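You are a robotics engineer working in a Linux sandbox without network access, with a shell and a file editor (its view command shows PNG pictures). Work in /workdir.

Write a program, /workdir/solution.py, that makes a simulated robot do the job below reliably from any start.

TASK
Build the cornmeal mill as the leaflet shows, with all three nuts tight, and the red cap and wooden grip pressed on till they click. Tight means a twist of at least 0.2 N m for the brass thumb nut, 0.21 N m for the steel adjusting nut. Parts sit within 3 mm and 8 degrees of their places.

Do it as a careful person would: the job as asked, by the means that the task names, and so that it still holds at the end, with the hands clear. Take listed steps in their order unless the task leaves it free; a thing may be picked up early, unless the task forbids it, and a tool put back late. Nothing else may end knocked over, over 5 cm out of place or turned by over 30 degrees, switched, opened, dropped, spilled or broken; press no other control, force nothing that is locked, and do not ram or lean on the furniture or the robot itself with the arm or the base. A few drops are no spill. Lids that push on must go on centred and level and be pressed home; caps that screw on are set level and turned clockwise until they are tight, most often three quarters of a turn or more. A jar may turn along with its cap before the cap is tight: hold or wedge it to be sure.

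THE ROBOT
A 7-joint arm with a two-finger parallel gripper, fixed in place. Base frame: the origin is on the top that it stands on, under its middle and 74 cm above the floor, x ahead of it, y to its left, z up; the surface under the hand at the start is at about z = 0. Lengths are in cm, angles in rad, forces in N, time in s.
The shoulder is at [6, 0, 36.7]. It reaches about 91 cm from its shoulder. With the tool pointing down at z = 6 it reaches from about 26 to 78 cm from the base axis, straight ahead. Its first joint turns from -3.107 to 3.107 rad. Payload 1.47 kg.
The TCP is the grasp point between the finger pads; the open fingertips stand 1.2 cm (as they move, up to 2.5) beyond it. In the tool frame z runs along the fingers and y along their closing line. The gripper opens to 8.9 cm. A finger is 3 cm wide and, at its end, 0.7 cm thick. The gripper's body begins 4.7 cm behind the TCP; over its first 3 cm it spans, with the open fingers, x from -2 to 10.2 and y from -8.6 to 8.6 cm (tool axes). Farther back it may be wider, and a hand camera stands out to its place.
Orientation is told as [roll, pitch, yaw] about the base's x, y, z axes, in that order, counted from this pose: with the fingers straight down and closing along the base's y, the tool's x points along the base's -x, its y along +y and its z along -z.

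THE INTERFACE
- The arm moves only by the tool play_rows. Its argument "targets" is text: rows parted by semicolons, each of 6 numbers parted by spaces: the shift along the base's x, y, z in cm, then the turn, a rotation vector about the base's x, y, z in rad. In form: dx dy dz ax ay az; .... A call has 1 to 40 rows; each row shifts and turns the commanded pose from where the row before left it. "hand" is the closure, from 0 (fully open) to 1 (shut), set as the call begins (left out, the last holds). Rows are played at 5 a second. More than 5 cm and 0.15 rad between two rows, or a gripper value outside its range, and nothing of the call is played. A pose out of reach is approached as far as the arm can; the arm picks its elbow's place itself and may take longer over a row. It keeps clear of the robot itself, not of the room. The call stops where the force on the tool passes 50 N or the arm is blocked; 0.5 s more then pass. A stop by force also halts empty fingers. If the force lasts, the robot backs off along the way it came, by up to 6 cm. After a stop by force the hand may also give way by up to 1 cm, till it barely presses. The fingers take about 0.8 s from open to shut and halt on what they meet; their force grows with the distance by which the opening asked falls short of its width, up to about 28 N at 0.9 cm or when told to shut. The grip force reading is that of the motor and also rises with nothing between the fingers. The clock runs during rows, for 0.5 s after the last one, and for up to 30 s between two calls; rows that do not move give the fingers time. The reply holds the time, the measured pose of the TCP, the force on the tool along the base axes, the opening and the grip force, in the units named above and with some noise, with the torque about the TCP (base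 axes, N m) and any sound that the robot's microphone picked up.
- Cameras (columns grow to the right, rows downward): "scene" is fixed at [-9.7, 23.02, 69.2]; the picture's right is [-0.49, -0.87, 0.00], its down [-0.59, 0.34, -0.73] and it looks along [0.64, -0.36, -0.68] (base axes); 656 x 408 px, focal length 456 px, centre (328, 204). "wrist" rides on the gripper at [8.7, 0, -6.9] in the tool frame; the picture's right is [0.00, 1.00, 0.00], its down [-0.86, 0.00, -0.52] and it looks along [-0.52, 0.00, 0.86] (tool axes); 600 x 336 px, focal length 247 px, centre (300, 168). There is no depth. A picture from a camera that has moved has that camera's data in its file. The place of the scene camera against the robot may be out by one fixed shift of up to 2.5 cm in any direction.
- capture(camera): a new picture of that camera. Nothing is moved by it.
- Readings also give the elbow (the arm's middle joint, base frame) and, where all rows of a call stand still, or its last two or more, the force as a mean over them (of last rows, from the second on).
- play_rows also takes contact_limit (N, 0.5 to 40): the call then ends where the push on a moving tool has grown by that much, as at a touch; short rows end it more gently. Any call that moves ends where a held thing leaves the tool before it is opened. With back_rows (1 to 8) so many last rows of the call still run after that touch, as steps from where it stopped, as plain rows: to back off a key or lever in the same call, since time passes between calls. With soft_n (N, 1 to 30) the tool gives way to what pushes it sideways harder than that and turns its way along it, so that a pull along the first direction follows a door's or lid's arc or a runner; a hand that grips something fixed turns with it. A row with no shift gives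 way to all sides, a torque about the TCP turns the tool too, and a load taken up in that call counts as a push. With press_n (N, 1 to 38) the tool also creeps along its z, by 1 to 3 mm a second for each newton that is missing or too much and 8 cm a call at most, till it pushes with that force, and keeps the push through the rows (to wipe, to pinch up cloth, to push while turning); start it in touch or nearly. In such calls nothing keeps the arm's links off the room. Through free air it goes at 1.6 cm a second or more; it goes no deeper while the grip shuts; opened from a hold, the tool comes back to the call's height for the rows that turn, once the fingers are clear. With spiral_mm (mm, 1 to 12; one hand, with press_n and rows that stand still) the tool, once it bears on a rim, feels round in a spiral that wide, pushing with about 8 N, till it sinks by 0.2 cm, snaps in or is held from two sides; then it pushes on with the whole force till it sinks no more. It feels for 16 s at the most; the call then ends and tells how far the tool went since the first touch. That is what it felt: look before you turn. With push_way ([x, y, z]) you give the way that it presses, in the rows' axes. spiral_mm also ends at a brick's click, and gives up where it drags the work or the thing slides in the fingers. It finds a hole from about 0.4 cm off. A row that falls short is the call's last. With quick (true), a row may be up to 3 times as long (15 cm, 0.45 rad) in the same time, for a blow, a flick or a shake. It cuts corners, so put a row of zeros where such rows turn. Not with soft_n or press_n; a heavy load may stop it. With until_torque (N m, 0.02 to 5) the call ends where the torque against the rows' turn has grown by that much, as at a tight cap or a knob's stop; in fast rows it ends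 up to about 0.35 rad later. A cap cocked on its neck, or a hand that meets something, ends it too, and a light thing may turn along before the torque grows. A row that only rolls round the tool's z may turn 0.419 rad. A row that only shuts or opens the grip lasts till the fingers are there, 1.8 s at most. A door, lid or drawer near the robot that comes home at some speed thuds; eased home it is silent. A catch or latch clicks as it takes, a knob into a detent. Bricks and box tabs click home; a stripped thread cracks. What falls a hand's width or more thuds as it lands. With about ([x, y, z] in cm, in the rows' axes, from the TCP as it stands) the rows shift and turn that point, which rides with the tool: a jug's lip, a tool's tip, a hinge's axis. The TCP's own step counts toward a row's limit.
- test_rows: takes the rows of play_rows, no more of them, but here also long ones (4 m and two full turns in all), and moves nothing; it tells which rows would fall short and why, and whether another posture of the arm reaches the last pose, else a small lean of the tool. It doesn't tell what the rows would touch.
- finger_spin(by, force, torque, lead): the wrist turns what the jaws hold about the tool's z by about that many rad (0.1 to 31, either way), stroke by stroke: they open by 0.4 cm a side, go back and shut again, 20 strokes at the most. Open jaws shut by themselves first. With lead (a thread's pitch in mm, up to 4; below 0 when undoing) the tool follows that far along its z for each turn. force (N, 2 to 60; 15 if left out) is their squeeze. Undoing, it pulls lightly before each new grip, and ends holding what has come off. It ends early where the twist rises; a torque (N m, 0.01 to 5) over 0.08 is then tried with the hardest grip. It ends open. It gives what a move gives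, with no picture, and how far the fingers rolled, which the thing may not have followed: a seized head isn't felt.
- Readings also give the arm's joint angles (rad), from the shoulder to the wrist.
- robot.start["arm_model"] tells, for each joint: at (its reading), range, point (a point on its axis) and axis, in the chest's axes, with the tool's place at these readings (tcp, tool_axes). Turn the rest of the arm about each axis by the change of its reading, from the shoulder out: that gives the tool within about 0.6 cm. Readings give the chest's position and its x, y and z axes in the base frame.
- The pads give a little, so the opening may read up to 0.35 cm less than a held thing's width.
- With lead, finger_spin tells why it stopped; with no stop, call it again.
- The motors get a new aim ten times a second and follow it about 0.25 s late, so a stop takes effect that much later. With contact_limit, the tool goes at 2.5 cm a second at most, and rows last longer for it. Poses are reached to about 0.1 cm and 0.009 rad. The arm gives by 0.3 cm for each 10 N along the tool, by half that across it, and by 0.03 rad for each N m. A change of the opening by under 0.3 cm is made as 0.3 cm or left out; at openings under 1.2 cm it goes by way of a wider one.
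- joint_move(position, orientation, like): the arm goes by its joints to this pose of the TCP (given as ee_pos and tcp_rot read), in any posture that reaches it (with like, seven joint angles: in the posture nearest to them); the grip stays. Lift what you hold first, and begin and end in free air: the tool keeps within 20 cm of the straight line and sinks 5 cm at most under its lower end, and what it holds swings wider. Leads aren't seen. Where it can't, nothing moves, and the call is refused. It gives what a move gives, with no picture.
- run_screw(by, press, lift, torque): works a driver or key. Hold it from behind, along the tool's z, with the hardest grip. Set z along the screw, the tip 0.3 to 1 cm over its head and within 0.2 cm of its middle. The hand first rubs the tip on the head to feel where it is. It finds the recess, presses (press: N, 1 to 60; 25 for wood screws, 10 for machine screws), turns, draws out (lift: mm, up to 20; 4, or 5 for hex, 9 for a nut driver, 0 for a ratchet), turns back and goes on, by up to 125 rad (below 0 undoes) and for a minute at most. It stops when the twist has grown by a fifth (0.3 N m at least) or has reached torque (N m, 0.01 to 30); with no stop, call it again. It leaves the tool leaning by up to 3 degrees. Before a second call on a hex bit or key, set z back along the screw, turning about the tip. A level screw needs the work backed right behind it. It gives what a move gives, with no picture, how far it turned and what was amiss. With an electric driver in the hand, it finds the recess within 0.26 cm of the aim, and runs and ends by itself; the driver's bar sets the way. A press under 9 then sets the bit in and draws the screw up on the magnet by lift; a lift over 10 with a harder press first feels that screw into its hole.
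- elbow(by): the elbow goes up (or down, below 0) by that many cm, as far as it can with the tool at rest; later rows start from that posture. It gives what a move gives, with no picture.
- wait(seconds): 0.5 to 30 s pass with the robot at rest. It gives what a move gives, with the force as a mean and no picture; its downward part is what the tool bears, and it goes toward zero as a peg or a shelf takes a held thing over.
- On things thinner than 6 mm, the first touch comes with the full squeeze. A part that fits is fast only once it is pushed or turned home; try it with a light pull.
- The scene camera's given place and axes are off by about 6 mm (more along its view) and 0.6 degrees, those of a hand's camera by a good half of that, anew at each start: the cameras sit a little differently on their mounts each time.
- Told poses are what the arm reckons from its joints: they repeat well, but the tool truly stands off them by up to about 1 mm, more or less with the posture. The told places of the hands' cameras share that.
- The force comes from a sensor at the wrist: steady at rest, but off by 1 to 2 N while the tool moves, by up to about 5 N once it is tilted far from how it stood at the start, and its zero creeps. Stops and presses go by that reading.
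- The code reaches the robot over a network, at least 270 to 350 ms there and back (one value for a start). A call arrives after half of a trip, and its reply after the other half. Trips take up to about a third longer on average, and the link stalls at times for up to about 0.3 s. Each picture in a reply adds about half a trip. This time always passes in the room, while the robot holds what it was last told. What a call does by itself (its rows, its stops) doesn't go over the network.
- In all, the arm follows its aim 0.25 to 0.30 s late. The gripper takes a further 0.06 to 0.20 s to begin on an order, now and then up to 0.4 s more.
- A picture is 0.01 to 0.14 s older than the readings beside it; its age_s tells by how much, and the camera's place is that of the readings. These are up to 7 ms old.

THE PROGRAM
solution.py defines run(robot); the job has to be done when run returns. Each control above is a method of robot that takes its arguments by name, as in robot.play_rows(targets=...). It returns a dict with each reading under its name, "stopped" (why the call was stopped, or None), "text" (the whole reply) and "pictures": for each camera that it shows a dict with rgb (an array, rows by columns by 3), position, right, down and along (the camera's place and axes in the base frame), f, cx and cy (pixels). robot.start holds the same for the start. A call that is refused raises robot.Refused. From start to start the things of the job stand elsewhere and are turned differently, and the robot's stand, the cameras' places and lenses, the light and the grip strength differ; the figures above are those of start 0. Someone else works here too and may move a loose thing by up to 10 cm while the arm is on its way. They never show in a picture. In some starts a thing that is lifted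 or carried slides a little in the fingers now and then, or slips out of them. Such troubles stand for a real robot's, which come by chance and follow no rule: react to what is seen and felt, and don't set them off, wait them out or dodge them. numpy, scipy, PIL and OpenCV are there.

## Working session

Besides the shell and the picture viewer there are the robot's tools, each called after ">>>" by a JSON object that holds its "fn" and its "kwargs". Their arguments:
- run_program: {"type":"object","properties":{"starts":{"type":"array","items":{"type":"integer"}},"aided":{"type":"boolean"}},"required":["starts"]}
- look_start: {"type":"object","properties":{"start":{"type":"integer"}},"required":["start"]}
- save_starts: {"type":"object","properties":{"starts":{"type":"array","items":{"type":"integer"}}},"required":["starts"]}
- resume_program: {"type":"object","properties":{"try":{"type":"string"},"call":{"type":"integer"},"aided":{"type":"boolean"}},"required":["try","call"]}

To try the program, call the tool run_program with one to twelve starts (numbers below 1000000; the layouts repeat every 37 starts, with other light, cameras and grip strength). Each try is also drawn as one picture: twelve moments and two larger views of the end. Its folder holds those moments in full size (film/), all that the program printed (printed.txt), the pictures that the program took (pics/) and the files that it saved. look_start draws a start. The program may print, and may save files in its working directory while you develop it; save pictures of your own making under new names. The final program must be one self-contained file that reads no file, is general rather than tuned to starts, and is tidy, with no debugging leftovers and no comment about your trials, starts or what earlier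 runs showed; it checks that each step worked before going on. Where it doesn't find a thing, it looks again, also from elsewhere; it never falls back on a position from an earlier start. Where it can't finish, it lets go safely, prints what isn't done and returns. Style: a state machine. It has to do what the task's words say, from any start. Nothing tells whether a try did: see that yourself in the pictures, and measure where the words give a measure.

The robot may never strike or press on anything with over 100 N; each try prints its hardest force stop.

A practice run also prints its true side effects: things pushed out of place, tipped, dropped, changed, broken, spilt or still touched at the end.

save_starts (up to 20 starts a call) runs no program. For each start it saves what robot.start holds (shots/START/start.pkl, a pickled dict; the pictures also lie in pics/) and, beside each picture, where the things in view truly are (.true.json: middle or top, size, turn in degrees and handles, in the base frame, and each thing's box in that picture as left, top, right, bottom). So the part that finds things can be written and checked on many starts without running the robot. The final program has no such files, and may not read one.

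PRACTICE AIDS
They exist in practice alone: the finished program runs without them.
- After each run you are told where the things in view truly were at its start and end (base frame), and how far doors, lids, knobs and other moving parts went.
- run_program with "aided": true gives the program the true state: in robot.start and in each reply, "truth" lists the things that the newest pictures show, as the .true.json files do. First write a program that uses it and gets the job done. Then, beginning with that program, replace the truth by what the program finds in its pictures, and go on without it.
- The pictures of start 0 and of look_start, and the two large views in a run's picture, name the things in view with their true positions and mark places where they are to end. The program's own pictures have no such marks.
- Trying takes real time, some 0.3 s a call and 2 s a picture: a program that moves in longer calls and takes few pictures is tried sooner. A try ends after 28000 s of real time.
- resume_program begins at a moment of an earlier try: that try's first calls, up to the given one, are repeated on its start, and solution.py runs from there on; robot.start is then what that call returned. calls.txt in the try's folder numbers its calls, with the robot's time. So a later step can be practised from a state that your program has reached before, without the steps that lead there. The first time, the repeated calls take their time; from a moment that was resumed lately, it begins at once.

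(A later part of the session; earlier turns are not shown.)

```bash
cd /workdir && ls && cat build.sh && wc -l src/* && ls runs | tail -8
```

```text
__pycache__
build.sh
d1.py
d2.py
d3.py
d4.py
d5.py
dev_spy.py
dev_tail.py
dims.py
e1.py
ed.py
geo.py
hand.py
he.pkl
kin.py
lg.sh
mont.py
o1.txt
o2.txt
ov.py
pf.py
pics
runs
sb.sh
sec.sh
shots
solution.py
src
src_v1
start0
t1.py
t2.py
t3.py
t4.py
t5.py
t6.py
t7.py
t8.py
t9.py
u1.py
u2.py
u3.py
u4.py
u5.py
u6.py
v
v.png
vt.py
w1.py
x1.py
x2.py
xlib.py
#!/bin/bash
# usage: build.sh final | build.sh "dict(until=3,resume='...')" [experiment.py]
cd /workdir
if [ "$1" = final ]; then cat src/[a-i]_*.py | grep -v '#D$' > solution.py
else (echo "import os; os.environ['OPENBLAS_NUM_THREADS']=os.environ['OMP_NUM_THREADS']='1'"; cat src/[a-i]_*.py dev_spy.py dev_tail.py $2; echo "DEV=${1:-dict()}") > solution.py; fi
python3 -m py_compile solution.py
    74 src/a_head.py
   153 src/b_solids.py
   175 src/c_models.py
   317 src/d_vision.py
    93 src/e_world.py
   305 src/f_arm.py
   289 src/g_plan.py
   143 src/h_scout.py
   531 src/i_job.py
  2080 total
036_start0
037_start0
038_start0
038_start5
038_start6
038_start7
039_start18
040_start18
```

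```bash
cd /workdir && cat src/i_job.py
```

```text
# ---------------------------------------------------------------- the job

PATIENCE = 8
TIGHT, WELL_TIGHT = 0.23, 0.29


class Job:
    """A state machine: each state is a method that does its part and names the next state."""

    def __init__(self, robot):
        self.arm, self.world = Arm(robot), World()
        self.pilot = Pilot(self.arm, self.arm.kinematics, self.world)
        self.planner, self.scout = Planner(self.pilot), Scout(self.pilot)
        self.done, self.setbacks, self.tries, self.clicks, self.misses = 0, 0, 0, 0, []
        self.thing = self.plan = self.views = self.origin = self.held = self.seat = self.proud = None

    def run(self, state="survey"):
        while state != "stop":
            try:
                print('==', state, self.step.kind.name if self.done < len(STEPS) else '')  #D
                hook(self, state)  #D
                state = getattr(self, state)()
            except Setback as setback:
                print(f"{state}: {setback}")
                self.setbacks += 1
                state = "finish" if self.setbacks > PATIENCE else setback.retry if self.base else "survey"

    # what the states share

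    @property
    def step(self):
        return STEPS[self.done]

    @property
    def name(self):
        return self.step.kind.name

    @property
    def base(self):
        return self.world.first(BASE)

    @property
    def load(self):
        return self.thing.kind.shape, self.held

    def carried(self):
        """The held thing's pose."""
        return self.arm.tool @ self.held

    def holding(self):
        width = self.plan.grasp.width
        return abs(self.arm.opening - width + 0.1) < min(0.45, 0.3 + width / 10)

    def expect_held(self):
        if not self.holding():
            raise Setback(f"the {self.name} has left the fingers")

    def carry(self, frame):
        """Carries the held part to a pose, and sees there how it sits in the fingers."""
        self.pilot.travel(frame @ inv(self.held), self.load, (self.thing,))
        self.expect_held()
        return self.watch()

    def watch(self):
        view = self.arm.look()
        self.held = track_hold(self.thing.kind, self.held, view)
        self.thing.frame = view.tool @ self.held
        return view

    def lower(self, seat, bottom, gates):
        """Lowers the held part along the upright line through `seat`, to the height `bottom` or to a stop. It goes
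        slowly through each gate. Tells whether it met a stop."""
        for gate in [gate for gate in gates if bottom < gate < self.carried()[2, 3] + 0.05] + [bottom + 0.3]:
            if self.carried()[2, 3] > gate + 0.45 and self.guide(seat, gate + 0.3, 0.45, 5):
                return True
            if self.guide(seat, max(bottom, gate - 0.5), 0.08, 3.5):
                return True
        return False

    def guide(self, seat, height, step, limit):
        """Takes the held part to a height on the upright line through `seat`. Where it binds on the spindle, it is
        twisted to and fro as it goes on. Tells whether it met a stop."""
        arm = self.arm

        def tool_at(level, turn=0.0):
            return upright(*seat[:2, 3], level, yaw_of(seat) + turn) @ inv(self.held)

        while arm.line(tool_at(height), step, contact_limit=limit):
            level = self.carried()[2, 3]
            if self.seat is None or not self.holding() or not self.step.may_bind(level):
                return True
            way = np.clip(height - level, -0.5, 0.5)
            twists = (0.25, 0.25), (0.75, -0.25), (1.0, 0.0)
            if any(arm.line(tool_at(level + share * way, turn), contact_limit=8) for share, turn in twists):
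                arm.line(tool_at(self.carried()[2, 3]))
            print('wriggled', level, self.carried()[2, 3])  #D
            if (self.carried()[2, 3] - level) * np.sign(way) < 0.15:
                return True
        return False

    def let_go(self):
        """Opens the fingers without first easing the push, and draws them off the part."""
        arm, thing, grasp = self.arm, self.thing, self.plan.grasp
        frame, tool = self.carried(), arm.tool
        thing.frame = upright(*frame[:3, 3], yaw_of(frame))
        arm.grip(grasp.loose)
        self.held = None
        arm.line(shifted(tool, frame[:3, :3] @ grasp.way * 2.5), 0.7)

    def sight(self, frame, aside):
        """Carries the part to over `frame`, or up to `aside` beside it so as to leave the seat in view. Returns the
        view from there and the base's pose as it appears in it."""
        tool = frame @ inv(self.held)
        back = np.cross(tool[:3, 1], UP)
        back *= np.sign(back @ (tool[:3, 3] - apply(tool, CAMERA_MOUNT[:3, 3]))) / norm(back)
        obstacles, spot = self.pilot.obstacles((self.thing,)), frame
        for distance in np.arange(aside, 0, -1.0)[::-1]:
            joints = self.pilot.kinematics.solve(shifted(tool, distance * back))
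            if joints is None or self.pilot.room_at(joints, round(self.arm.opening, 1), self.load, obstacles) < 0.8:
                break
            spot = shifted(frame, distance * back)
        view = self.carry(spot)
        seen, agreed, _ = locate(BASE, self.base.frame, [view], self.world.screens(self.base), 0.1, 0.005, 0.05, 0.002)
        print('base', round(agreed, 2), seen[:3, 3] - self.base.position, rotvec(seen[:3, :3] @ self.base.frame[:3, :3].T))  #D
        if agreed < 0.35:
            raise Setback("the mill base is not where it was")
        return view, seen

    # finding and taking a part

    def survey(self):
        self.scout.survey()
        self.setbacks = 0
        return "choose"

    def choose(self):
        """Plans how to take the next part to its seat, or else to a handier place."""
        loose = self.world.loose(self.step.kind)
        if not loose:
            return "seek"
        for planning in (lambda thing: self.planner.to_seat(thing, thing.frame, self.step),
                         lambda thing: self.planner.parking(thing, self.step)):
            for thing in loose:
                plan = planning(thing)
                if plan:
                    self.thing, self.plan, self.origin = thing, plan, thing.frame
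                    return "approach"
        self.thing, self.origin = loose[0], loose[0].frame
        return "drag"

    def drag(self):
        """Drags a part that can't be taken into the open, with the shut fingers on its top."""
        arm, thing = self.arm, self.thing
        tool, way = self.planner.dragging(thing) or (None, None)
        if tool is None:
            self.give_up_part(thing.frame)
            raise Setback(f"the {self.name} can't be reached", "seek")
        arm.grip(0)
        self.pilot.travel(shifted(tool, -7 * tool[:3, 2]))
        if self.scout.confirm(thing, [arm.look()]):
            arm.line(shifted(tool, -0.6 * tool[:3, 2]), 0.45, contact_limit=4)
            if arm.line(shifted(tool, -0.4 * UP), 0.08, contact_limit=3):
                arm.shift(way, 0.2, press_n=4, push_way=[0, 0, -1])
                thing.frame = shifted(thing.frame, way)
            arm.shift(0.4 * UP)
            arm.shift(-7 * tool[:3, 2])
            self.scout.confirm(thing, [arm.look()])
        raise Setback(f"the {self.name} was out of reach", "choose")

    def seek(self):
        if not self.scout.seek(self.step.kind, None if self.origin is None else self.origin[:3, 3]):
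            self.setbacks += 2
            raise Setback(f"the {self.name} is not in sight", "seek")
        return "choose"

    def just_over(self):
        """The tool's pose on its way to the grasp at which the pads are just clear of the part."""
        thing, grasp = self.thing, self.plan.grasp
        overlap = thing.kind.height - apply(grasp.frame, pads(grasp.loose).skin)[:, 2].min()
        return thing.frame @ shifted(grasp.frame, np.clip(overlap + 0.5, 2, 4) * grasp.way)

    def approach(self):
        """Comes down over the part in two stages, and sees at each that it is still there."""
        arm, thing, grasp = self.arm, self.thing, self.plan.grasp
        arm.grip(grasp.loose)
        try:
            self.pilot.travel(thing.frame @ shifted(grasp.frame, 6 * grasp.way))
        except Setback:
            self.shun(thing.frame)
            raise
        self.views = [arm.look()]
        if not self.scout.confirm(thing, self.views):
            raise Setback(f"the {self.name} is not where it was", "choose")
        self.scout.refresh(self.views[0], thing.position)
        if arm.line(self.just_over(), 1.0, contact_limit=5):
            self.shun(thing.frame)
            raise Setback(f"the fingers met something over the {self.name}")
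        self.views.append(arm.look())
        if not self.scout.confirm(thing, self.views):
            arm.shift(5 * UP)
            raise Setback(f"the {self.name} is not where it was", "choose")
        return "grasp"

    def grasp(self):
        """Takes the part, sees how it sits in the fingers, and lifts it."""
        arm, thing, grasp = self.arm, self.thing, self.plan.grasp
        if arm.line(self.just_over()) or arm.line(thing.frame @ grasp.frame, 0.3, contact_limit=5):
            self.shun(thing.frame)
            raise Setback(f"the fingers met something on their way to the {self.name}")
        arm.grip(0)
        held, agreed = measure_hold(thing, grasp, self.views[-1], arm.look(), self.world.screens(thing))
        print('held', round(agreed, 2), (inv(grasp.frame) - held)[:3, 3], rotvec(held[:3, :3] @ grasp.frame[:3, :3]))  #D
        if not self.holding() or agreed < (0.05 if thing.kind is DOWEL else 0.2):
            if arm.opening < 0.1 and any(norm(thing.position - place) < 0.5 for place in self.misses):
                self.world.mirages.append((thing.kind, thing.position))
                self.world.things.remove(thing)
            self.misses.append(thing.position)
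            arm.grip(grasp.loose)
            raise Setback(f"the fingers have missed the {self.name}")
        self.held, self.origin, self.seat, self.tries = held, arm.tool @ held, None, 0
        arm.shift(3 * UP, 0.5)
        self.expect_held()
        return "park" if self.plan.then else "slide" if thing.kind is BOX else "aim"

    def park(self):
        """Sets the part down at a handier place."""
        spot = self.plan.poses[-1]
        self.carry(shifted(spot, 3 * UP))
        self.lower(spot, spot[2, 3] - 0.3, ())
        self.expect_held()
        self.let_go()
        self.thing.frame[2, 3] = spot[2, 3]
        return self.plan.then

    def relocate(self):
        self.scout.relocate()
        return "choose"

    # putting it in its place

    def aim(self):
        """Finds the seat exactly, and brings the part over it."""
        step, (over, last) = self.step, self.plan.poses
        view, seen = self.sight(shifted(over, UP), min(step.kind.shape.high[1], 3.5) + 1.5)
        gate = step.gates[0] if step.kind is LOWER else step.gates[-1]
        point, yaw = apply(seen, (*step.seat[:2, 3], gate)), yaw_of(last) + yaw_of(seen) - yaw_of(self.base.frame)
        if step.rider:
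            rider = self.world.first(step.rider[0])
            guess = seen @ inv(self.base.frame) @ rider.frame
            frame, agreed, _ = locate(rider.kind, guess, [view], self.world.screens(rider), 0.1, 0.1)
            print('rider', round(agreed, 2), frame[:3, 3] - guess[:3, 3], round(wrap(yaw_of(frame) - yaw_of(guess)), 3))  #D
            frame = frame if agreed > 0.25 else guess
            point = apply(frame @ step.rider[1], (0, 0, gate - rider.position[2]))
            if step.kind is CRANK:
                yaw += wrap(yaw_of(frame) - yaw, UPPER.period)
        self.seat = upright(*point[:2], point[2] - gate + step.seat[2, 3], yaw)
        if self.arm.line(shifted(self.seat, (over[2, 3] - step.seat[2, 3] + 1.0) * UP) @ inv(self.held), 1.0):
            raise Setback(f"the {self.name} does not get over its seat")
        return "insert"

    def is_on(self):
        """Whether the held part is through its last gate, and far enough down to be let go."""
        step = self.step
        depth = step.gates[-1] - step.seat[2, 3]
        allowed = depth - 0.25 if step.finish != "check" else step.short + np.clip(depth - step.short - 0.35, 0.3, 0.7)
        print('lowered', self.carried()[:3, 3] - self.seat[:3, 3], self.arm.force)  #D
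        return self.carried()[2, 3] < self.seat[2, 3] + allowed

    def insert(self):
        """Lowers the part on to its seat. Where it lands on a rim, it feels round for the way in."""
        step, seat, arm = self.step, self.seat, self.arm
        gates = [gate + seat[2, 3] - step.seat[2, 3] for gate in step.gates]
        goal, idle, self.clicks = shifted(seat, step.short * UP), arm.force, arm.clicks
        turns = [turn / step.key for turn in (0.1, -0.2, 0.3, -0.4)] if step.key else []
        for attempt in range(7):
            touched = self.lower(seat, goal[2, 3] - (0.0 if step.short else 0.3), gates)
            self.expect_held()
            if touched and step.kind is DOWEL:
                arm.press(arm.aim, 14, (goal @ inv(self.held))[2, 3] + 0.2, idle)
            if not self.is_on():
                self.watch()
            height = self.carried()[2, 3]
            if not self.is_on():
                arm.play([np.zeros(6)] * 2, press_n=6, spiral_mm=5 if attempt else 3, push_way=[0, 0, -1])
                self.expect_held()
            now = self.carried()
            if self.is_on():
                self.proud = THREAD_RUN
                return "screw" if step.finish == "screw" else "align" if step.kind is CRANK else "release"
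            arm.shift(0.5 * UP, 0.2)
            if now[2, 3] < height - 0.15:
                seat = upright(*now[:2, 3], seat[2, 3], yaw_of(now))
            elif turns and height < gates[-1] + 0.4:
                seat = seat @ upright(yaw=turns.pop(0))
            elif attempt:
                break
            arm.line(shifted(seat, (self.carried()[2, 3] - seat[2, 3]) * UP) @ inv(self.held), 0.3)
        raise Setback(f"the {self.name} does not go on")

    def align(self):
        """Turns the crank to its place clockwise. That takes up its play, in which the nut would drag it along."""
        arm, place = self.arm, self.carried()[:3, 3] + 0.05 * UP
        for turn in (HEX_PLAY + 0.02, 0.012):
            arm.line(upright(*place, yaw_of(self.base.frame) + turn) @ inv(self.held), turn=0.02)
        return "release"

    def release(self):
        self.let_go()
        return self.step.finish

    def slide(self):
        """Puts the scoop box into the slot as far as the hand can take it."""
        arm = self.arm
        self.sight(shifted(self.plan.poses[0], 9.0 * UP), 0.0)
        first, *others = [frame @ inv(self.held) for frame in self.plan.poses]
        stopped = arm.line(shifted(first, 2 * UP), 1.0, contact_limit=5) or arm.line(first, 0.4, contact_limit=5)
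        inside = not stopped
        for tool in others:
            stopped = stopped or arm.line(tool, 0.3, contact_limit=5)
        self.expect_held()
        if stopped and norm(arm.tool[:3, 3] - others[-1][:3, 3]) > 0.5:
            if inside:
                arm.line(first, 0.5, contact_limit=10)
            raise Setback("the scoop box does not go into the slot")
        self.seat = self.base.frame @ self.step.seat
        return "release"

    def push(self):
        """Pushes the scoop box home with shut fingers."""
        arm, base = self.arm, self.base.frame
        start, end = (inv(base) @ self.thing.frame)[1, 3] - KNOB_END - 0.7, self.step.seat[1, 3] - KNOB_END
        others, options = self.pilot.obstacles((self.thing,)), []
        for turn in range(4):
            axes = hand_axes(turn * PI / 2)
            half = PAD_HALF if turn % 2 else 0.7
            tools = [base @ pose((0, y - half, 2.0 + fingertip(0)), axes) for y in (start, end + 0.03)]
            options.append((sum(self.planner.strain(tool, (0.0,), others, 3.0) for tool in tools), turn, tools))
        cost, _, (first, last) = min(options)
        if cost == math.inf:
            raise Setback("there is no room to push the scoop box", "finish")
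        arm.grip(0)
        self.pilot.travel(shifted(first, 2.5 * UP))
        stopped = arm.line(first, 0.5, contact_limit=5)
        way = base[:3, 1]
        if not stopped and not arm.line(shifted(last, -0.5 * way), 0.3, contact_limit=8 + 3 * self.setbacks):
            arm.line(last, 0.06, contact_limit=8 + 3 * self.setbacks)
        short = (last - arm.tool)[:3, 3] @ way
        print('pushed', short)  #D
        arm.shift(3 * UP if stopped else 0.3 * UP - 0.8 * way, 0.4)
        self.thing.frame = shifted(self.seat, -(short + 1.0 if stopped else short) * way)
        if stopped or short > 0.2:
            raise Setback("the scoop box is not home")
        return "check"

    # making it fast

    def regrip(self):
        """Takes the nut anew at the start of a stroke. Returns the twist that is read with open fingers."""
        arm, grasp = self.arm, self.plan.grasp
        start = upright(*self.seat[:3, 3] + self.proud * UP, yaw_of(self.plan.poses[-1])) @ grasp.frame
        arm.grip(grasp.loose)
        if self.held is None:
            self.pilot.travel(shifted(start, 2.5 * UP))
            arm.line(start, 0.3, contact_limit=5)
        arm.turn((yaw_of(start) - yaw_of(arm.aim) + 1.0) % (2 * PI) - 1.0)
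        arm.line(start)
        idle, self.held = arm.twist, inv(grasp.frame)
        arm.grip(0)
        if not self.holding():
            arm.grip(grasp.loose)
            self.give_up_part(self.seat)
            raise Setback(f"the {self.name} is not on its thread")
        return idle

    def screw(self):
        """Runs the nut down, stroke by stroke, till it turns stiffly."""
        stroke = self.plan.stroke
        while self.proud > -0.35:
            self.regrip()
            if self.arm.turn(-stroke, 0.4 if self.proud > 0.25 else 0.12, LEAD * stroke, until_torque=0.14):
                return "tighten"
            self.proud -= LEAD * stroke
        self.proud = THREAD_RUN
        raise Setback(f"the {self.name} does not take the thread")

    def tighten(self):
        """Turns the nut in small steps till two readings of the twist are well over what counts as tight."""
        arm, twists = self.arm, [0.0]
        for _ in range(3):
            idle = self.regrip()
            for _ in range(int(min(1.3, self.plan.stroke) / 0.04)):
                arm.turn(-0.04)
                twists = sorted(twists + [arm.twist - idle])
                if twists[-2] > WELL_TIGHT:
                    break
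            print('twists', np.round(twists[-5:], 2), self.proud)  #D
            if not 0.12 < twists[-2] <= WELL_TIGHT:
                break
        if twists[-2] <= 0.12:
            self.proud -= LEAD
            return "screw"
        self.let_go()
        if twists[-2] < TIGHT:
            raise Setback(f"the {self.name} is not tight", "tighten")
        return "advance"

    def press(self):
        """Presses the part home with shut fingers: a dowel to the bottom of its hole, the others till they click."""
        arm, thing, kind = self.arm, self.thing, self.step.kind
        tool = self.planner.presser(thing, [self.seat[:3, 3] + kind.height * UP], PRESSING_LEANS)
        if tool is None:
            raise Setback(f"there is no room to press the {self.name}", "finish")
        proud = max(0.0, thing.position[2] - self.seat[2, 3])
        self.pilot.travel(shifted(tool, (proud + 2.0) * UP))
        arm.grip(0)
        idle = arm.force
        touched = (arm.line(shifted(tool, (proud + 0.4) * UP), 0.4, contact_limit=4)
                   or arm.line(shifted(tool, -0.5 * UP), 0.06, contact_limit=4))
        if touched and (kind is DOWEL or arm.clicks == self.clicks):
            arm.press(tool, min(46, 42 + 2 * self.setbacks), tool[2, 3] - 0.5, idle)
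        proud = arm.tool[2, 3] - tool[2, 3]
        print('pressed', arm.clicks - self.clicks, arm.tool[:3, 3] - tool[:3, 3], arm.force)  #D
        arm.line(shifted(tool, proud * UP), 0.3)
        arm.shift(2 * UP)
        if not touched:
            self.give_up_part(self.seat)
            raise Setback(f"the {self.name} is not on its seat")
        if proud > 0.3 or kind is not DOWEL and arm.clicks == self.clicks and self.setbacks < 3:
            raise Setback(f"the {self.name} is not home")
        return "advance"

    def check(self):
        """Sees that the part sits where it belongs; in doubt, from other sides too. Where the pictures show it neither
        there nor near by, what was felt as it went on stands."""
        thing, arm, kind = self.thing, self.arm, self.thing.kind
        place, screens = self.seat[:3, 3], self.world.screens(thing)
        arm.shift(np.clip(SPINDLE_TOP + 5.5 - arm.tool[2, 3], 0, 6) * UP)
        views, twists = [arm.look()], [0.0, 1.3, -1.3]
        while True:
            guesses = [upright(*place, yaw_of(thing.frame))] + proposals(kind, views, place[None], int(kind is CRANK))
            frame, agreed, _ = max((locate(kind, guess, views, screens, 0.3, 0.1, 0.2, 0.05) for guess in guesses),
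                                   key=lambda found: found[1])
            off, turn = frame[:3, 3] - place, wrap(yaw_of(frame) - yaw_of(self.base.frame))
            print('check', round(agreed, 2), off, round(turn, 3), round(lean_of(frame), 3))  #D
            if agreed > 0.3 and norm(off[:2]) < 0.27 and abs(off[2]) < 0.5:
                thing.frame = upright(*place, yaw_of(frame))
                if kind is CRANK and abs(turn) > 0.035 and self.setbacks < 4:
                    raise Setback("the crank is not in line", "retake")
                return "advance"
            if not twists:
                break
            views += self.scout.view_of(place + kind.height / 2 * UP, 22, twists.pop(0), (0.0, 0.3, 0.6))
        if kind is BOX and agreed > 0.3:
            thing.frame = shifted(thing.frame, frame[:3, 3] - thing.position)
            raise Setback("the scoop box is not home")
        if self.world.search([kind], views, place, 25, deck=True):
            self.give_up_part(self.seat)
            raise Setback(f"the {self.name} is not on its seat")
        return "advance"

    def retake(self):
        """Takes hold of the crank where it sits, so as to turn it."""
        arm, grasp = self.arm, self.plan.grasp
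        tool = self.thing.frame @ grasp.frame
        self.pilot.travel(shifted(tool, 4 * UP))
        if arm.line(tool, 0.3, contact_limit=5):
            raise Setback("the fingers met something on their way to the crank")
        arm.grip(0)
        self.held = inv(grasp.frame)
        return "align" if self.holding() else "release"

    def advance(self):
        thing = self.thing
        thing.frame, thing.fitted = upright(*self.seat[:3, 3], yaw_of(thing.frame)), True
        self.done, self.setbacks, self.misses, self.planner.shunned = self.done + 1, 0, [], []
        self.origin = self.seat = None
        return "choose" if self.done < len(STEPS) else "finish"

    # when something has gone wrong

    def shun(self, *frames):
        """Has the planner keep from the present grasp on the part in these poses."""
        self.planner.shunned += [frame @ self.plan.grasp.frame for frame in frames]

    def give_up_part(self, frame):
        """Forgets the part at hand, so that it will be looked for round about a pose."""
        self.world.things.remove(self.thing)
        self.origin, self.held, self.seat = upright(*frame[:2, 3]), None, None

    def recover(self):
        """Gets the hand clear. A part that is still in the fingers is tried again and then put back; one that has
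        fallen is looked for; one that is on its guide is made fast."""
        arm, step = self.arm, self.step
        if self.held is not None:
            frame = self.carried()
            guided = (self.seat is not None and norm((frame - self.seat)[:2, 3]) < 0.6
                      and frame[2, 3] < (step.gates + (0,))[0] - 0.2)
            top = step.gates[0] + 1.5 if guided else frame[2, 3] + 2.0
            line = upright(*frame[:2, 3], 0, yaw_of(frame))
            if self.holding() and not (self.guide(line, top, 0.45, 8) and guided) and self.holding():
                self.seat, self.tries = None, self.tries + 1
                if self.tries % 2:
                    return "park" if self.plan.then else "slide" if step.kind is BOX else "aim"
                self.shun(self.origin, self.plan.poses[-1])
                self.plan = Plan(self.plan.grasp, [self.origin], "relocate")
                return "park"
            if guided:
                self.let_go()
                self.thing.frame, self.proud = shifted(self.seat, step.short * UP), THREAD_RUN
            else:
                self.give_up_part(frame)
        arm.shift(np.clip(14 - arm.tool[2, 3], 3, 8) * UP, 1.0, contact_limit=8)
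        return "choose" if self.seat is None else step.finish

    def finish(self):
        """Sets down what is held, takes the hand clear, and tells what is not done."""
        arm = self.arm
        if self.held is not None and self.holding():
            if self.seat is None:
                with contextlib.suppress(Setback):
                    self.carry(shifted(self.origin, 3 * UP))
                arm.shift(-self.carried()[2, 3] * UP, 0.5, contact_limit=4)
            self.let_go()
        arm.shift(max(0.0, 33 - arm.tool[2, 3]) * UP, 1.0, contact_limit=8)
        missing = ", ".join(step.kind.name for step in STEPS[self.done:])
        print(f"Not done: {missing}." if missing else "The mill is built.")
        return "stop"


def run(robot):
    Job(robot).run()
```

```bash
cd /workdir && tail -3 solution.py && cat dev_spy.py dev_tail.py && cat sb.sh sec.sh lg.sh ed.py
```

```text
    print('cpu',round(time.process_time()))
    pickle.dump(dict(pics=robot.pics,tags=robot.tags,truth=list(robot.truth.values()),now=robot.now,world=[(t.kind.name,t.frame) for t in job.world.things],cor=job.arm.correction,start={k:v for k,v in robot.start.items() if k!='pictures'}),open('survey.pkl','wb'))
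DEV=dict(resume='/workdir/runs/038_start5/st_677.pkl',until=11)
import builtins,pickle,traceback,os,time
np.set_printoptions(suppress=True,precision=3,linewidth=200)
cv2.setNumThreads(1)
LOG=open('log.txt','w')
def print(*a): builtins.print(*a,file=LOG,flush=True)
class Spy:
    def __init__(s,r):
        s.r=r; s.start=r.start; s.Refused=r.Refused; s.n=0; s.pics=[]; s.tags=[]; s.state=''; s.truth={}; s.now=[]; s.known=set(); s.opening=r.start.get('opening'); s.note(r.start)
    def note(s,x):
        for t in x.get('truth') or []: s.truth[(t['name'],tuple(t['centre']))]=t
        if x.get('truth'): s.now=x['truth']
    def moved(s):
        out=[]
        for t in s.now:
            k=(t['name'],tuple(t['centre']),t['yaw'],t['tilt'])
            if k not in s.known and s.n>1: out.append(f"{t['name'].split()[-1]}{t['centre']} y{t['yaw']:.0f} t{t['tilt']} z{t['foot_top_z'][0]}")
            s.known.add(k)
        return '|| '+'; '.join(out) if out else ''
    def hold_error(s,job):
        F=job.carried(); c=apply(F,job.thing.kind.shape.middle); t=min(s.now,key=lambda t:norm(t['centre']-c),default=None)
        return t and (t['name'],(t['centre']-c).round(2),t['tilt'])
    def __getattr__(s,name):
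        def call(**k):
            s.n+=1
            try: x=getattr(s.r,name)(**k)
            except s.r.Refused as e: print(f'  #{s.n}',name,k,'REFUSED',e); raise
            s.note(x)
            if name=='capture': s.pics.append((x['pictures']['wrist'],s.opening)); j=s.job; s.tags.append(dict(n=s.n,state=s.state,done=j.done,frame=j.thing and j.thing.frame,held=j.held,grasp=j.plan and j.plan.grasp.__dict__,truth=s.now,things=[(t.kind.name,t.frame,t.fitted) for t in j.world.things])); print(f'  #{s.n} capture'); return x
            s.opening=x['opening']
            if 'targets' in k:
                rows=np.array([r.split() for r in k['targets'].split(';')],float); k=dict(k,targets=(len(rows),rows.sum(0).round(3).tolist()))
            if name=='joint_move': k={'like':np.round(k['like'],2).tolist()}
            extra=[l for l in x['text'].split('\n') if not l.startswith(('time_s','ee_pos','tcp_rot','wrist_force','moment','opening','finger_force','joint angles','elbow','chest','truth','joints allow','mean force','stopped'))]
            print(f'  #{s.n} t{x["time_s"]}',name,str(k).replace("'",''),'->',x['ee_pos'],x['tcp_rot'],'F',x['wrist_force'],'M',x['moment'],'o',x['opening'],x['finger_force'],x['joint angles'] if name=='joint_move' else '',(x['stopped'] or '').replace('the force on the tool changed by as much as was asked; the commanded pose now lies on the row\'s line as far along as the tool got','touch'),' '.join(extra).replace('the force on the tool changed by as much as was asked; the commanded pose now lies on the row\'s line as far along as the tool got','touch')[:400],s.moved())
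            return x
        return call


def hook(job,state):
    job.arm.robot.job=job; job.arm.robot.state=state
    if state=='choose' or state in DEV.get('save',()):
        th=job.world.things
        pickle.dump(dict(state=state,things=[(t.kind.name,t.frame,t.fitted) for t in th],cor=job.arm.correction,kin=job.pilot.kinematics.__dict__,done=job.done,
            thing=th.index(job.thing) if job.thing in th else None,held=job.held,seat=job.seat,proud=job.proud,origin=job.origin,joints=job.arm.joints,plan=job.plan and (job.plan.grasp.__dict__,job.plan.poses,job.plan.then,job.plan.stroke),aim=job.arm.aim),open(f'st_{job.arm.robot.n}.pkl','wb'))
        print('saved',job.arm.robot.n,'cpu',round(time.process_time()))
    if state=='choose' and job.done>=DEV.get('until',99) or state in DEV.get('halt',()): raise Done()
    if state in('insert','release','screw','park') and job.held is not None: print('true hold',job.arm.robot.hold_error(job))
class Done(Exception): pass
def run(robot):
    robot=Spy(robot); state='survey'
    if DEV.get('resume'):
        S=pickle.load(open(DEV['resume'],'rb')); robot.n=int(DEV['resume'].split('st_')[-1][:-4])
        global Kinematics
        K=Kinematics.__new__(Kinematics); K.__dict__=S['kin']; Kinematics=lambda s:K
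        job=Job(robot); job.arm.rest()
        kinds={k.name:k for k in globals().values() if isinstance(k,Kind)}
        for n,F,f in S['things']:
            job.world.things.append(Thing(kinds[n],F)); job.world.things[-1].fitted=f
        job.arm.correction=S["cor"]; job.arm.aim=job.arm.tool if DEV.get("fresh") else S.get("aim",job.arm.aim); job.done=S['done']; state=S['state']; job.held=S['held']; job.seat=S["seat"]; job.proud=S.get("proud"); job.origin=S.get("origin")
        if S['thing'] is not None: job.thing=job.world.things[S['thing']]
        if S['plan']:
            g=Grasp.__new__(Grasp); g.__dict__=S['plan'][0]; job.plan=Plan(g,*S['plan'][1:])
    else: job=Job(robot)
    robot.job=job
    try:
        if 'experiment' in globals(): experiment(job)
        else: job.run(state)
    except Done: pass
    except Exception:
        print(traceback.format_exc(limit=-3)); DEV["save"]=("end",); hook(job,"end")
    print('cpu',round(time.process_time()))
    pickle.dump(dict(pics=robot.pics,tags=robot.tags,truth=list(robot.truth.values()),now=robot.now,world=[(t.kind.name,t.frame) for t in job.world.things],cor=job.arm.correction,start={k:v for k,v in robot.start.items() if k!='pictures'}),open('survey.pkl','wb'))
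#!/bin/bash
# sb.sh run... : setbacks and notable lines
for r in "$@"; do echo "--- $r"; awk '/^  #/{n=$1} /^== /{st=$3" "$4} /^[a-z]+: |^wriggled|^Not done|^The mill|^Traceback|Error|^refresh|^relocate/{print n, st, "|", substr($0,1,150)}' /workdir/runs/$r/log.txt; done
#!/bin/bash
# sec.sh run from-pattern to-pattern
awk "/$2/{f=1} f{print} f&&/$3/{exit}" /workdir/runs/$1/log.txt | grep -v '^saved\|capture$\| wait ' | sed 's/play_rows //; s/targets: //; s/\b0\.0\b/0/g; s/, / /g; s/contact_limit/cl/; s/ \(-\?\)0\./ \1./g; s/\[\(-\?\)0\./[\1./g; s/ 0 0 0\]/]/g; s/the force on the tool changed by as much as was asked; the commanded pose now lies on the row.s line as far along as the tool got/touch/; s/the commanded pose is now the measured one//; s/stopped in //; s/  */ /g; s/push_way: [^]]*\]//' | cut -c1-${W:-240}
#!/bin/bash
# lg.sh run [from-pattern] : log without the call lines;  lg.sh run a b : calls a..b
f=/workdir/runs/$1/log.txt
if [ -z "$2" ]; then grep -v '^  #' $f | cut -c1-${W:-200}; else awk -v a=$2 -v b=$3 '/^  #/{n=substr($1,2)+0} n>=a&&n<=b' $f | sed 's/play_rows //; s/targets: //; s/\b0\.0\b/0/g; s/, / /g; s/contact_limit/cl/; s/ \(-\?\)0\./ \1./g; s/ 0 0 0\]/]/g' | cut -c1-${W:-260}; fi
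def sub(f,a,b):
    f='/workdir/src/'+[n for n in __import__('os').listdir('/workdir/src') if n.startswith(f)][0]
    s=open(f).read(); assert s.count(a)==1,(f,s.count(a),a); open(f,'w').write(s.replace(a,b))
def between(f,a,b,new):
    """replace from the start of a up to (not including) b"""
    f='/workdir/src/'+[n for n in __import__('os').listdir('/workdir/src') if n.startswith(f)][0]
    s=open(f).read(); assert s.count(a)==1,(f,s.count(a),a); i=s.index(a); j=len(s) if b is None else s.index(b,i+1); open(f,'w').write(s[:i]+new+s[j:])
```

```bash
cd /workdir && cat src/a_head.py src/g_plan.py
```

```text
"""Builds the cornmeal mill of the leaflet. Lengths are in cm, angles in rad, forces in N."""
import contextlib
import functools
import itertools
import math

import cv2
import numpy as np
from scipy.spatial import ConvexHull
from scipy.spatial.transform import Rotation

PI = math.pi
UP = np.array([0.0, 0.0, 1.0])


# ---------------------------------------------------------------- poses (4 x 4 matrices)

def rot(vector):
    return cv2.Rodrigues(np.asarray(vector, float))[0]


def rotvec(matrix):
    return Rotation.from_matrix(matrix).as_rotvec()


def pose(position=(0, 0, 0), axes=None):
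    result = np.eye(4)
    result[:3, 3] = position
    if axes is not None:
        result[:3, :3] = axes
    return result


def upright(x=0.0, y=0.0, z=0.0, yaw=0.0):
    return pose((x, y, z), rot((0, 0, yaw)))


def shifted(frame, shift):
    return pose(frame[:3, 3] + shift, frame[:3, :3])


def nudged(frame, change):
    """The frame shifted by change[:3] and turned about its origin by change[3:6], both in the outer axes."""
    return pose(frame[:3, 3] + change[:3], rot(change[3:6]) @ frame[:3, :3])


def change_to(frame, target):
    return np.r_[target[:3, 3] - frame[:3, 3], rotvec(target[:3, :3] @ frame[:3, :3].T)]


def inv(frame):
    return pose(-frame[:3, :3].T @ frame[:3, 3], frame[:3, :3].T)


def apply(frame, points):
    return np.asarray(points, float) @ frame[:3, :3].T + frame[:3, 3]


def yaw_of(frame):
    return math.atan2(frame[1, 0], frame[0, 0])


def lean_of(frame):
    return math.acos(min(1.0, max(-1.0, frame[2, 2])))


def wrap(angle, period=2 * PI):
    return (angle + period / 2) % period - period / 2


def norm(vector):
    return float(np.linalg.norm(vector))


# ---------------------------------------------------------------- how things are held

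TURNS = 24
SHUNNED = 5.0


class Grasp:
    """The tool's pose in a thing's frame. The hand comes and goes along `way`; `loose` is the opening for that."""

    def __init__(self, frame, width, cost, way=UP, slack=1.4):
        self.frame, self.width, self.cost, self.way = frame, width, cost, np.asarray(way, float)
        self.loose = round(min(WIDEST, width + slack), 1)


def side_grasps(width, low, tilts, loss=0.4, at=(0, 0), turns=range(TURNS), most=PAD_HALF, slack=1.4):
    """Rings of grasps on an upright wall, one ring for each tilt, the best first. The pads reach down to the
    height `low`; tilted, they hold nearer to their lowest corner, so as to lose at most `loss` of the wall."""
    rings = []
    for rank, tilt in enumerate(tilts):
        inset = min(most, loss / max(abs(math.sin(tilt)), 1e-6))
        touch = np.array([(inset - PAD_HALF) * math.copysign(1, tilt), 0, fingertip(width)])
        spot = np.array([*at, low + inset * abs(math.sin(tilt))])
        axes = {turn: hand_axes(2 * PI * turn / TURNS, tilt) for turn in turns}
        rings.append({turn: Grasp(pose(spot - axes[turn] @ touch, axes[turn]), width, 0.25 * rank, UP, slack)
                      for turn in turns})
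    return rings


def rim_grasps():
    """Grasps on the hopper's sloping wall, with one finger inside it."""
    slope, rings = math.atan2(4.71 - 2.14, 4.2 - 0.88), []
    for side in (-1, 1):
        axes = hand_axes(0, 0, -side * slope)
        frame = pose(np.array([0, side * 4.35, 4.2]) + axes[:, 2] * (1.6 - fingertip(0.65)), axes)
        ring = {turn: upright(yaw=2 * PI * turn / TURNS) @ frame for turn in range(TURNS)}
        rings.append({turn: Grasp(tool, 0.65, 0.0, -tool[:3, 2], 1.8) for turn, tool in ring.items()})
    return rings


ANY_TILT = (0.0, 0.25, -0.25, 0.5, -0.45, 0.7, -0.6)
STEEP = (0.6, 0.55, 0.65, 0.5, 0.7)
ACROSS_CRANK = [turn for turn in range(TURNS) if turn % 12 in (11, 0, 1)]
GRASPS = {
    BOX: side_grasps(1.6, 0.75, ANY_TILT[:4], 1.5, (0, -6.05), (6, 18)),
    DOWEL: side_grasps(1.0, 1.15, (-0.4, -0.45), 1.0, most=2.2, slack=0.9),
    LOWER: side_grasps(5.74, 0.3, STEEP, slack=1.0),
    BEARING: side_grasps(2.12, 0.13, STEEP, 0.22),
    UPPER: side_grasps(2.28, 5.3, (0.0, 0.5, 0.6), 1.0),
    HOUSING: side_grasps(5.18, 4.3, STEEP),
    THUMB_NUT: side_grasps(2.42, 0.45, ANY_TILT[:1]),
    HOPPER: rim_grasps(),
    CRANK: side_grasps(3.4, 0.15, ANY_TILT, 0.3, turns=ACROSS_CRANK),
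    SPACER: side_grasps(2.9, 0.13, ANY_TILT, 0.22),
    STEEL_NUT: side_grasps(3.04, 0.3, ANY_TILT[:1]),
    GRIP: side_grasps(2.94, 2.4, ANY_TILT, 1.0),
    CAP: side_grasps(1.74, 0.35, ANY_TILT),
}
SHIFTING_GRASPS = {
    BOX: side_grasps(6.5, 1.0, ANY_TILT, 0.8, turns=(6, 18)),
    LOWER: side_grasps(5.74, 0.3, ANY_TILT),
    BEARING: side_grasps(2.12, 0.13, ANY_TILT, 0.22),
    UPPER: side_grasps(2.28, 5.3, ANY_TILT, 1.0),
    HOUSING: side_grasps(5.18, 4.3, ANY_TILT + (0.85,)),
    THUMB_NUT: side_grasps(2.42, 0.3, ANY_TILT),
    CRANK: side_grasps(0.79, 1.5, ANY_TILT, 0.6, (CRANK_PIN_X, 0)),
    STEEL_NUT: side_grasps(3.04, 0.2, ANY_TILT),
}
PRESSING_LEANS = ((0.0, 0.0), (0.12, 0.9), (0.12, 1.2), (0.18, 1.2), (0.25, 1.2), (-0.35, -1.2))
DRAGGING_LEANS = [(tilt, -math.copysign(PAD_HALF, tilt)) for tilt in (0.25, -0.25, 0.5, -0.45, 0.7, -0.6, 0.9)]


class Step:
    """One part of the leaflet: its seat on the base, and the heights of its foot at which it meets a guide on its
    way down. It may be let go `short` above its seat, and `finish` names the state that makes it fast. Where it
    sits on a part that has play, `rider` is that part with the seat on it. What keys its turn is `key` off its axis."""

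    def __init__(self, kind, seat, gates, finish="check", short=0.0, rider=None, key=None):
        self.kind, self.seat, self.gates = kind, seat, gates
        self.finish, self.short, self.rider, self.key = finish, short, rider, key

    def may_bind(self, height):
        """Whether the part's foot at that height is on its way along the spindle, with nothing to stop it there."""
        return (self.finish == "check" and self.seat[2, 3] + self.short + 0.15 < height < SPINDLE_TOP
                and all(abs(height - gate) > 0.3 for gate in self.gates))


LOWER_TOP = DECK + 1.77
UPPER_FOOT = 8.1
UPPER_TOP, SHOULDER, HOUSING_TOP = UPPER_FOOT + 8.62, UPPER_FOOT + 7.45, DECK + 5.78
DOWEL_FOOT = 4.75
LEAD, THREAD_RUN, HEX_PLAY = 0.1 / (2 * PI), 0.7, 0.06
STEPS = (
    [Step(BOX, upright(0, SLOT_MOUTH + 4.2, APRON), (), "push")]
    + [Step(DOWEL, upright(x, 0, DOWEL_FOOT), (DECK,), "press", 0.8) for x in (-DOWEL_X, DOWEL_X)]
    + [Step(LOWER, upright(0, 0, DECK), (SPINDLE_TOP, DOWEL_FOOT + 3), short=0.4, key=DOWEL_X),
       Step(BEARING, upright(0, 0, LOWER_TOP), (SPINDLE_TOP,)),
       Step(UPPER, upright(0, 0, UPPER_FOOT, HEX_PLAY), (SPINDLE_TOP, LOWER_TOP + 0.88)),
       Step(HOUSING, upright(0, 0, DECK), (SPINDLE_TOP, UPPER_FOOT + 1.6, STUD_TOP), key=STUD_X)]
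    + [Step(THUMB_NUT, upright(x, 0, DECK + 0.69), (STUD_TOP,), "screw") for x in (-STUD_X, STUD_X)]
    + [Step(HOPPER, upright(0, 0, 11.0), (SPINDLE_TOP, HOUSING_TOP), rider=(HOUSING, upright())),
       Step(CRANK, upright(0, 0, SHOULDER), (SPINDLE_TOP, UPPER_TOP), rider=(UPPER, upright()), key=0.9),
       Step(SPACER, upright(0, 0, UPPER_TOP + 0.08), (SPINDLE_TOP,)),
       Step(STEEL_NUT, upright(0, 0, UPPER_TOP + 0.98), (SPINDLE_TOP,), "screw"),
       Step(GRIP, upright(CRANK_PIN_X, 0, SHOULDER + 1.2), (SHOULDER + 3.5,), "press",
            rider=(CRANK, upright(CRANK_PIN_X))),
       Step(CAP, upright(0, 0, 19.5), (SPINDLE_TOP,), "press")])


def box_poses(depth):
    """The box's poses on the base as it goes in nose first, clear of a tray's rim, and is set level."""
    mouth = pose((0, SLOT_MOUTH, APRON + 0.36), rot((-0.06, 0, 0)))
    return [mouth @ upright(0, -5.3), mouth @ upright(0, 0.4), upright(0, SLOT_MOUTH - 4.15 + depth, APRON + 0.08)]


class Plan:
    """A grasp, and the poses through which the held thing goes to where it is let go. If that is not its seat,
    `then` names the state that follows. A nut can be turned clockwise by `stroke` from there."""

    def __init__(self, grasp, poses, then=None, stroke=0.0):
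        self.grasp, self.poses, self.then, self.stroke = grasp, poses, then, stroke


class Planner:
    """Chooses grasps that the arm reaches, clear of everything, both where a thing is and where it goes."""

    def __init__(self, pilot):
        self.pilot, self.world, self.kinematics = pilot, pilot.world, pilot.kinematics
        self.shunned = []

    def strain(self, tool, openings, obstacles, rise=6.0, way=UP):
        """How awkward a pose of the tool is, and the rise from it along `way`; infinite if it can't be taken. Poses
        much like one that has failed count as very awkward."""
        joints = self.kinematics.solve(tool, wrist=HANDY_WRIST)
        if joints is None or self.kinematics.solve(shifted(tool, rise * way), joints) is None:
            return math.inf
        room = min(1.0, self.pilot.arm_room(joints, obstacles) - 0.5)
        for opening in openings:
            if room > 0.2:
                room = self.pilot.room([(hand(opening), tool), (pads(opening), shifted(tool, way))], obstacles, room)
        if room > 0.2:
            walls = [(shape, frame) for shape, frame in obstacles if frame[2, 3] < 3 and shape is not BASE.shape]
            room = self.pilot.room([(pads(max(openings)), tool)], walls, room, table=False)
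        if room > 0.2:
            risen = [(part(max(openings)), shifted(tool, up * way)) for part in (pads, hand) for up in (2, 4, 6)]
            room = self.pilot.room(risen, [(STAND, np.eye(4))], room, table=False)
        if room <= 0.2:
            return math.inf
        failures = sum(norm(change_to(tool, other) * (0.1, 0.1, 0.1, 1, 1, 1)) < 0.45 for other in self.shunned)
        return (1.5 * (1 - room) + 0.4 * max(0, abs(joints[6]) - 1.8) + max(0, 0.8 - joints[3]) + SHUNNED * failures
                + max(0, joints[3] - 2.8) + max(0, abs(joints[4]) - 1.0) + max(0, 0.3 - joints[5]))

    def pick_strain(self, kind, frame, grasp, but):
        own = [] if kind is HOPPER else [(kind.shape, frame)]
        return self.strain(frame @ grasp.frame, (grasp.loose,), self.pilot.obstacles(but) + own)

    def put_strain(self, kind, poses, grasp, but):
        obstacles, total = self.pilot.obstacles(but), 0.0
        for frame in poses[::-1]:
            openings = (round(grasp.width, 1), grasp.loose) if frame is poses[-1] else (round(grasp.width, 1),)
            total = max(total, self.strain(frame @ grasp.frame, openings, obstacles, 3.0))
            if total == math.inf:
                break
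        return total

    def best(self, kind, frame, rings, poses, period, but, but_at_goal=None):
        """The cheapest grasp that takes a thing from `frame` through the poses, which may be turned by any multiple
        of `period`. Returns the cost and the plan."""
        def wrist(tool):
            return abs(wrap(bearing(tool[:3, 3]) - math.atan2(-tool[0, 1], tool[1, 1]) - PI))

        def turned(change):
            return [each @ upright(yaw=2 * PI * change / TURNS) for each in poses]

        stride, options, known = max(1, round(period * TURNS / (2 * PI))), [], {}
        for number, ring in enumerate(rings):
            for turn, grasp in ring.items():
                for change in range(0, TURNS, stride):
                    twists = wrist(frame @ grasp.frame), wrist(turned(change)[-1] @ grasp.frame)
                    options.append((grasp.cost + 0.05 * sum(twists), number, turn, change))
        least, plan = math.inf, None
        for cost, number, turn, change in sorted(options):
            if cost >= least - 0.1:
                break
            grasp, start, goal = rings[number][turn], ("pick", number, turn), ("put", number, (turn + change) % TURNS)
            if start not in known:
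                known[start] = self.pick_strain(kind, frame, grasp, but)
            if cost + known[start] < least and goal not in known:
                known[goal] = self.put_strain(kind, turned(change), grasp, but_at_goal or but)
            if cost + known[start] + known.get(goal, math.inf) < least:
                least, plan = cost + known[start] + known[goal], Plan(grasp, turned(change))
        return least, plan

    def to_seat(self, thing, frame, step):
        """The plan that takes a thing from `frame` to the step's seat, or None."""
        base = self.world.first(BASE).frame
        if step.kind is BOX:
            routes = [[base @ each for each in box_poses(depth)] for depth in (6.5, 5.6, 4.7)]
            routes = [poses for poses in routes if self.box_fits(thing, poses)]
        else:
            heights = step.gates[0] + 0.5 - step.seat[2, 3], step.short
            routes = [[shifted(base @ step.seat, height * UP) for height in heights]]
        if step.finish == "screw":
            return self.to_thread(thing, frame, routes[0])
        plans = (self.best(step.kind, frame, GRASPS[step.kind], poses, step.kind.period, (thing,))[1]
                 for poses in routes)
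        return next(filter(None, plans), None)

    def to_thread(self, nut, frame, poses):
        """The plan that sets a nut on its thread where the hand has the longest clockwise stroke before it."""
        ring, obstacles = GRASPS[nut.kind][0], self.pilot.obstacles((nut,))
        free = [all(self.strain(each @ grasp.frame, (grasp.loose,), obstacles, 3.0) < SHUNNED for each in poses)
                for grasp in ring.values()]
        lengths = [next((n for n in range(13) if not free[(turn - n) % TURNS]), 13) for turn in ring]
        strains = [self.pick_strain(nut.kind, frame, grasp, (nut,)) for grasp in ring.values()]
        start, turn = int(np.argmax(lengths)), int(np.argmin(strains))
        if lengths[start] < 3 or strains[turn] == math.inf:
            return None
        turned = upright(yaw=2 * PI * (start - turn) / TURNS)
        return Plan(ring[turn], [each @ turned for each in poses], stroke=2 * PI * (lengths[start] - 1) / TURNS)

    def presser(self, thing, tops, leans):
        """The handiest pose of the shut fingers on the first of the points `tops` that they can also take on the
        others, or None. Each of the `leans` is a tilt and the place on the fingertips that bears."""
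        obstacles, heading = self.pilot.obstacles((thing,)), yaw_of(self.world.first(BASE).frame)
        least, chosen = math.inf, None
        for tilt, offset in leans:
            for turn in range(TURNS):
                if 2 * abs(tilt) < least:
                    axes = hand_axes(heading + 2 * PI * turn / TURNS, tilt)
                    tools = [pose(top - axes @ (offset, 0, fingertip(0)), axes) for top in tops]
                    cost = 2 * abs(tilt) + max(self.strain(tool, (0.0,), obstacles, 3.0, -axes[:, 2]) for tool in tools)
                    if cost < least:
                        least, chosen = cost, tools[0]
        return chosen

    def box_fits(self, box, poses):
        others = self.pilot.obstacles((box, self.world.first(BASE)))
        return all(self.pilot.room([(BOX.shape, frame)], others, table=False) > 0.05 for frame in poses)

    def free_spots(self, thing):
        """Poses on the trays, some way apart, where a thing has room; the roomiest and handiest first."""
        others, kind, spots, chosen = self.pilot.obstacles((thing,)), thing.kind, [], []
        for tray_ in self.world.all(*TRAYS):
            turns = np.arange(0, kind.period, PI / 4) + yaw_of(tray_.frame)
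            for x, y in itertools.product(range(-10, 11, 2), range(-12, 13, 2)):
                for yaw in turns if kind.period > 1.1 else [yaw_of(thing.frame)]:
                    middle = apply(tray_.frame, (x, y, TRAY_FLOOR))
                    frame = upright(*middle, yaw) @ upright(*-kind.shape.middle[:2])
                    room = self.pilot.room([(kind.shape, frame)], others, 4.0, table=False)
                    if room > 0.7:
                        spots.append((abs(norm(middle - ARM_AXIS) - 48) / 10 - room / 2, len(spots), frame))
        for _, _, frame in sorted(spots):
            if len(chosen) < 60 and all(norm(change_to(frame, other) * (1, 1, 1, 9, 9, 9)) > 3.5 for other in chosen):
                chosen.append(frame)
        return chosen

    def takeable(self, thing, frame):
        """The rings of those grasps by which a thing can be taken from `frame` to be set down elsewhere."""
        rings = [{turn: grasp for turn, grasp in ring.items()
                  if self.pick_strain(thing.kind, frame, grasp, (thing,)) < math.inf}
                 for ring in SHIFTING_GRASPS.get(thing.kind, []) + GRASPS[thing.kind]]
        return [ring for ring in rings if ring]

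    def parking(self, thing, step):
        """The plan that sets a thing down where it can be taken to its seat from, or None."""
        rings = self.takeable(thing, thing.frame)
        for spot in self.free_spots(thing) if rings else []:
            plan = self.best(thing.kind, thing.frame, rings, [spot], thing.kind.period, (thing,))[1]
            if plan and self.to_seat(thing, plan.poses[-1], step):
                return Plan(plan.grasp, plan.poses, "choose")
        return None

    def dragging(self, thing):
        """A pose of the shut fingers on a low thing, and the way by which they can drag it into the open; or None."""
        others, shape, ways = self.pilot.obstacles((thing,)), thing.kind.shape, []
        for distance, turn in itertools.product((3.0, 6.0), range(0, TURNS, 2)):
            way = rot((0, 0, 2 * PI * turn / TURNS))[:, 0] * distance
            rooms = [self.pilot.room([(shape, shifted(thing.frame, share * way))], others, table=False)
                     for share in np.linspace(0, 1, 7)]
            if min(rooms) > min(0.3, rooms[0] - 0.05) and rooms[-1] > 0.7:
                ways.append((0.1 * distance - rooms[-1], len(ways), way))
        for _, _, way in sorted(ways) if thing.kind.probes[0, 2] < 2 else []:
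            top = apply(thing.frame, (0, 0, thing.kind.probes[0, 2])) + 0.5 * way / norm(way)
            tool = self.presser(thing, (top, top + way), DRAGGING_LEANS)
            if tool is not None and self.takeable(thing, shifted(thing.frame, way)):
                return tool, way
        return None
```

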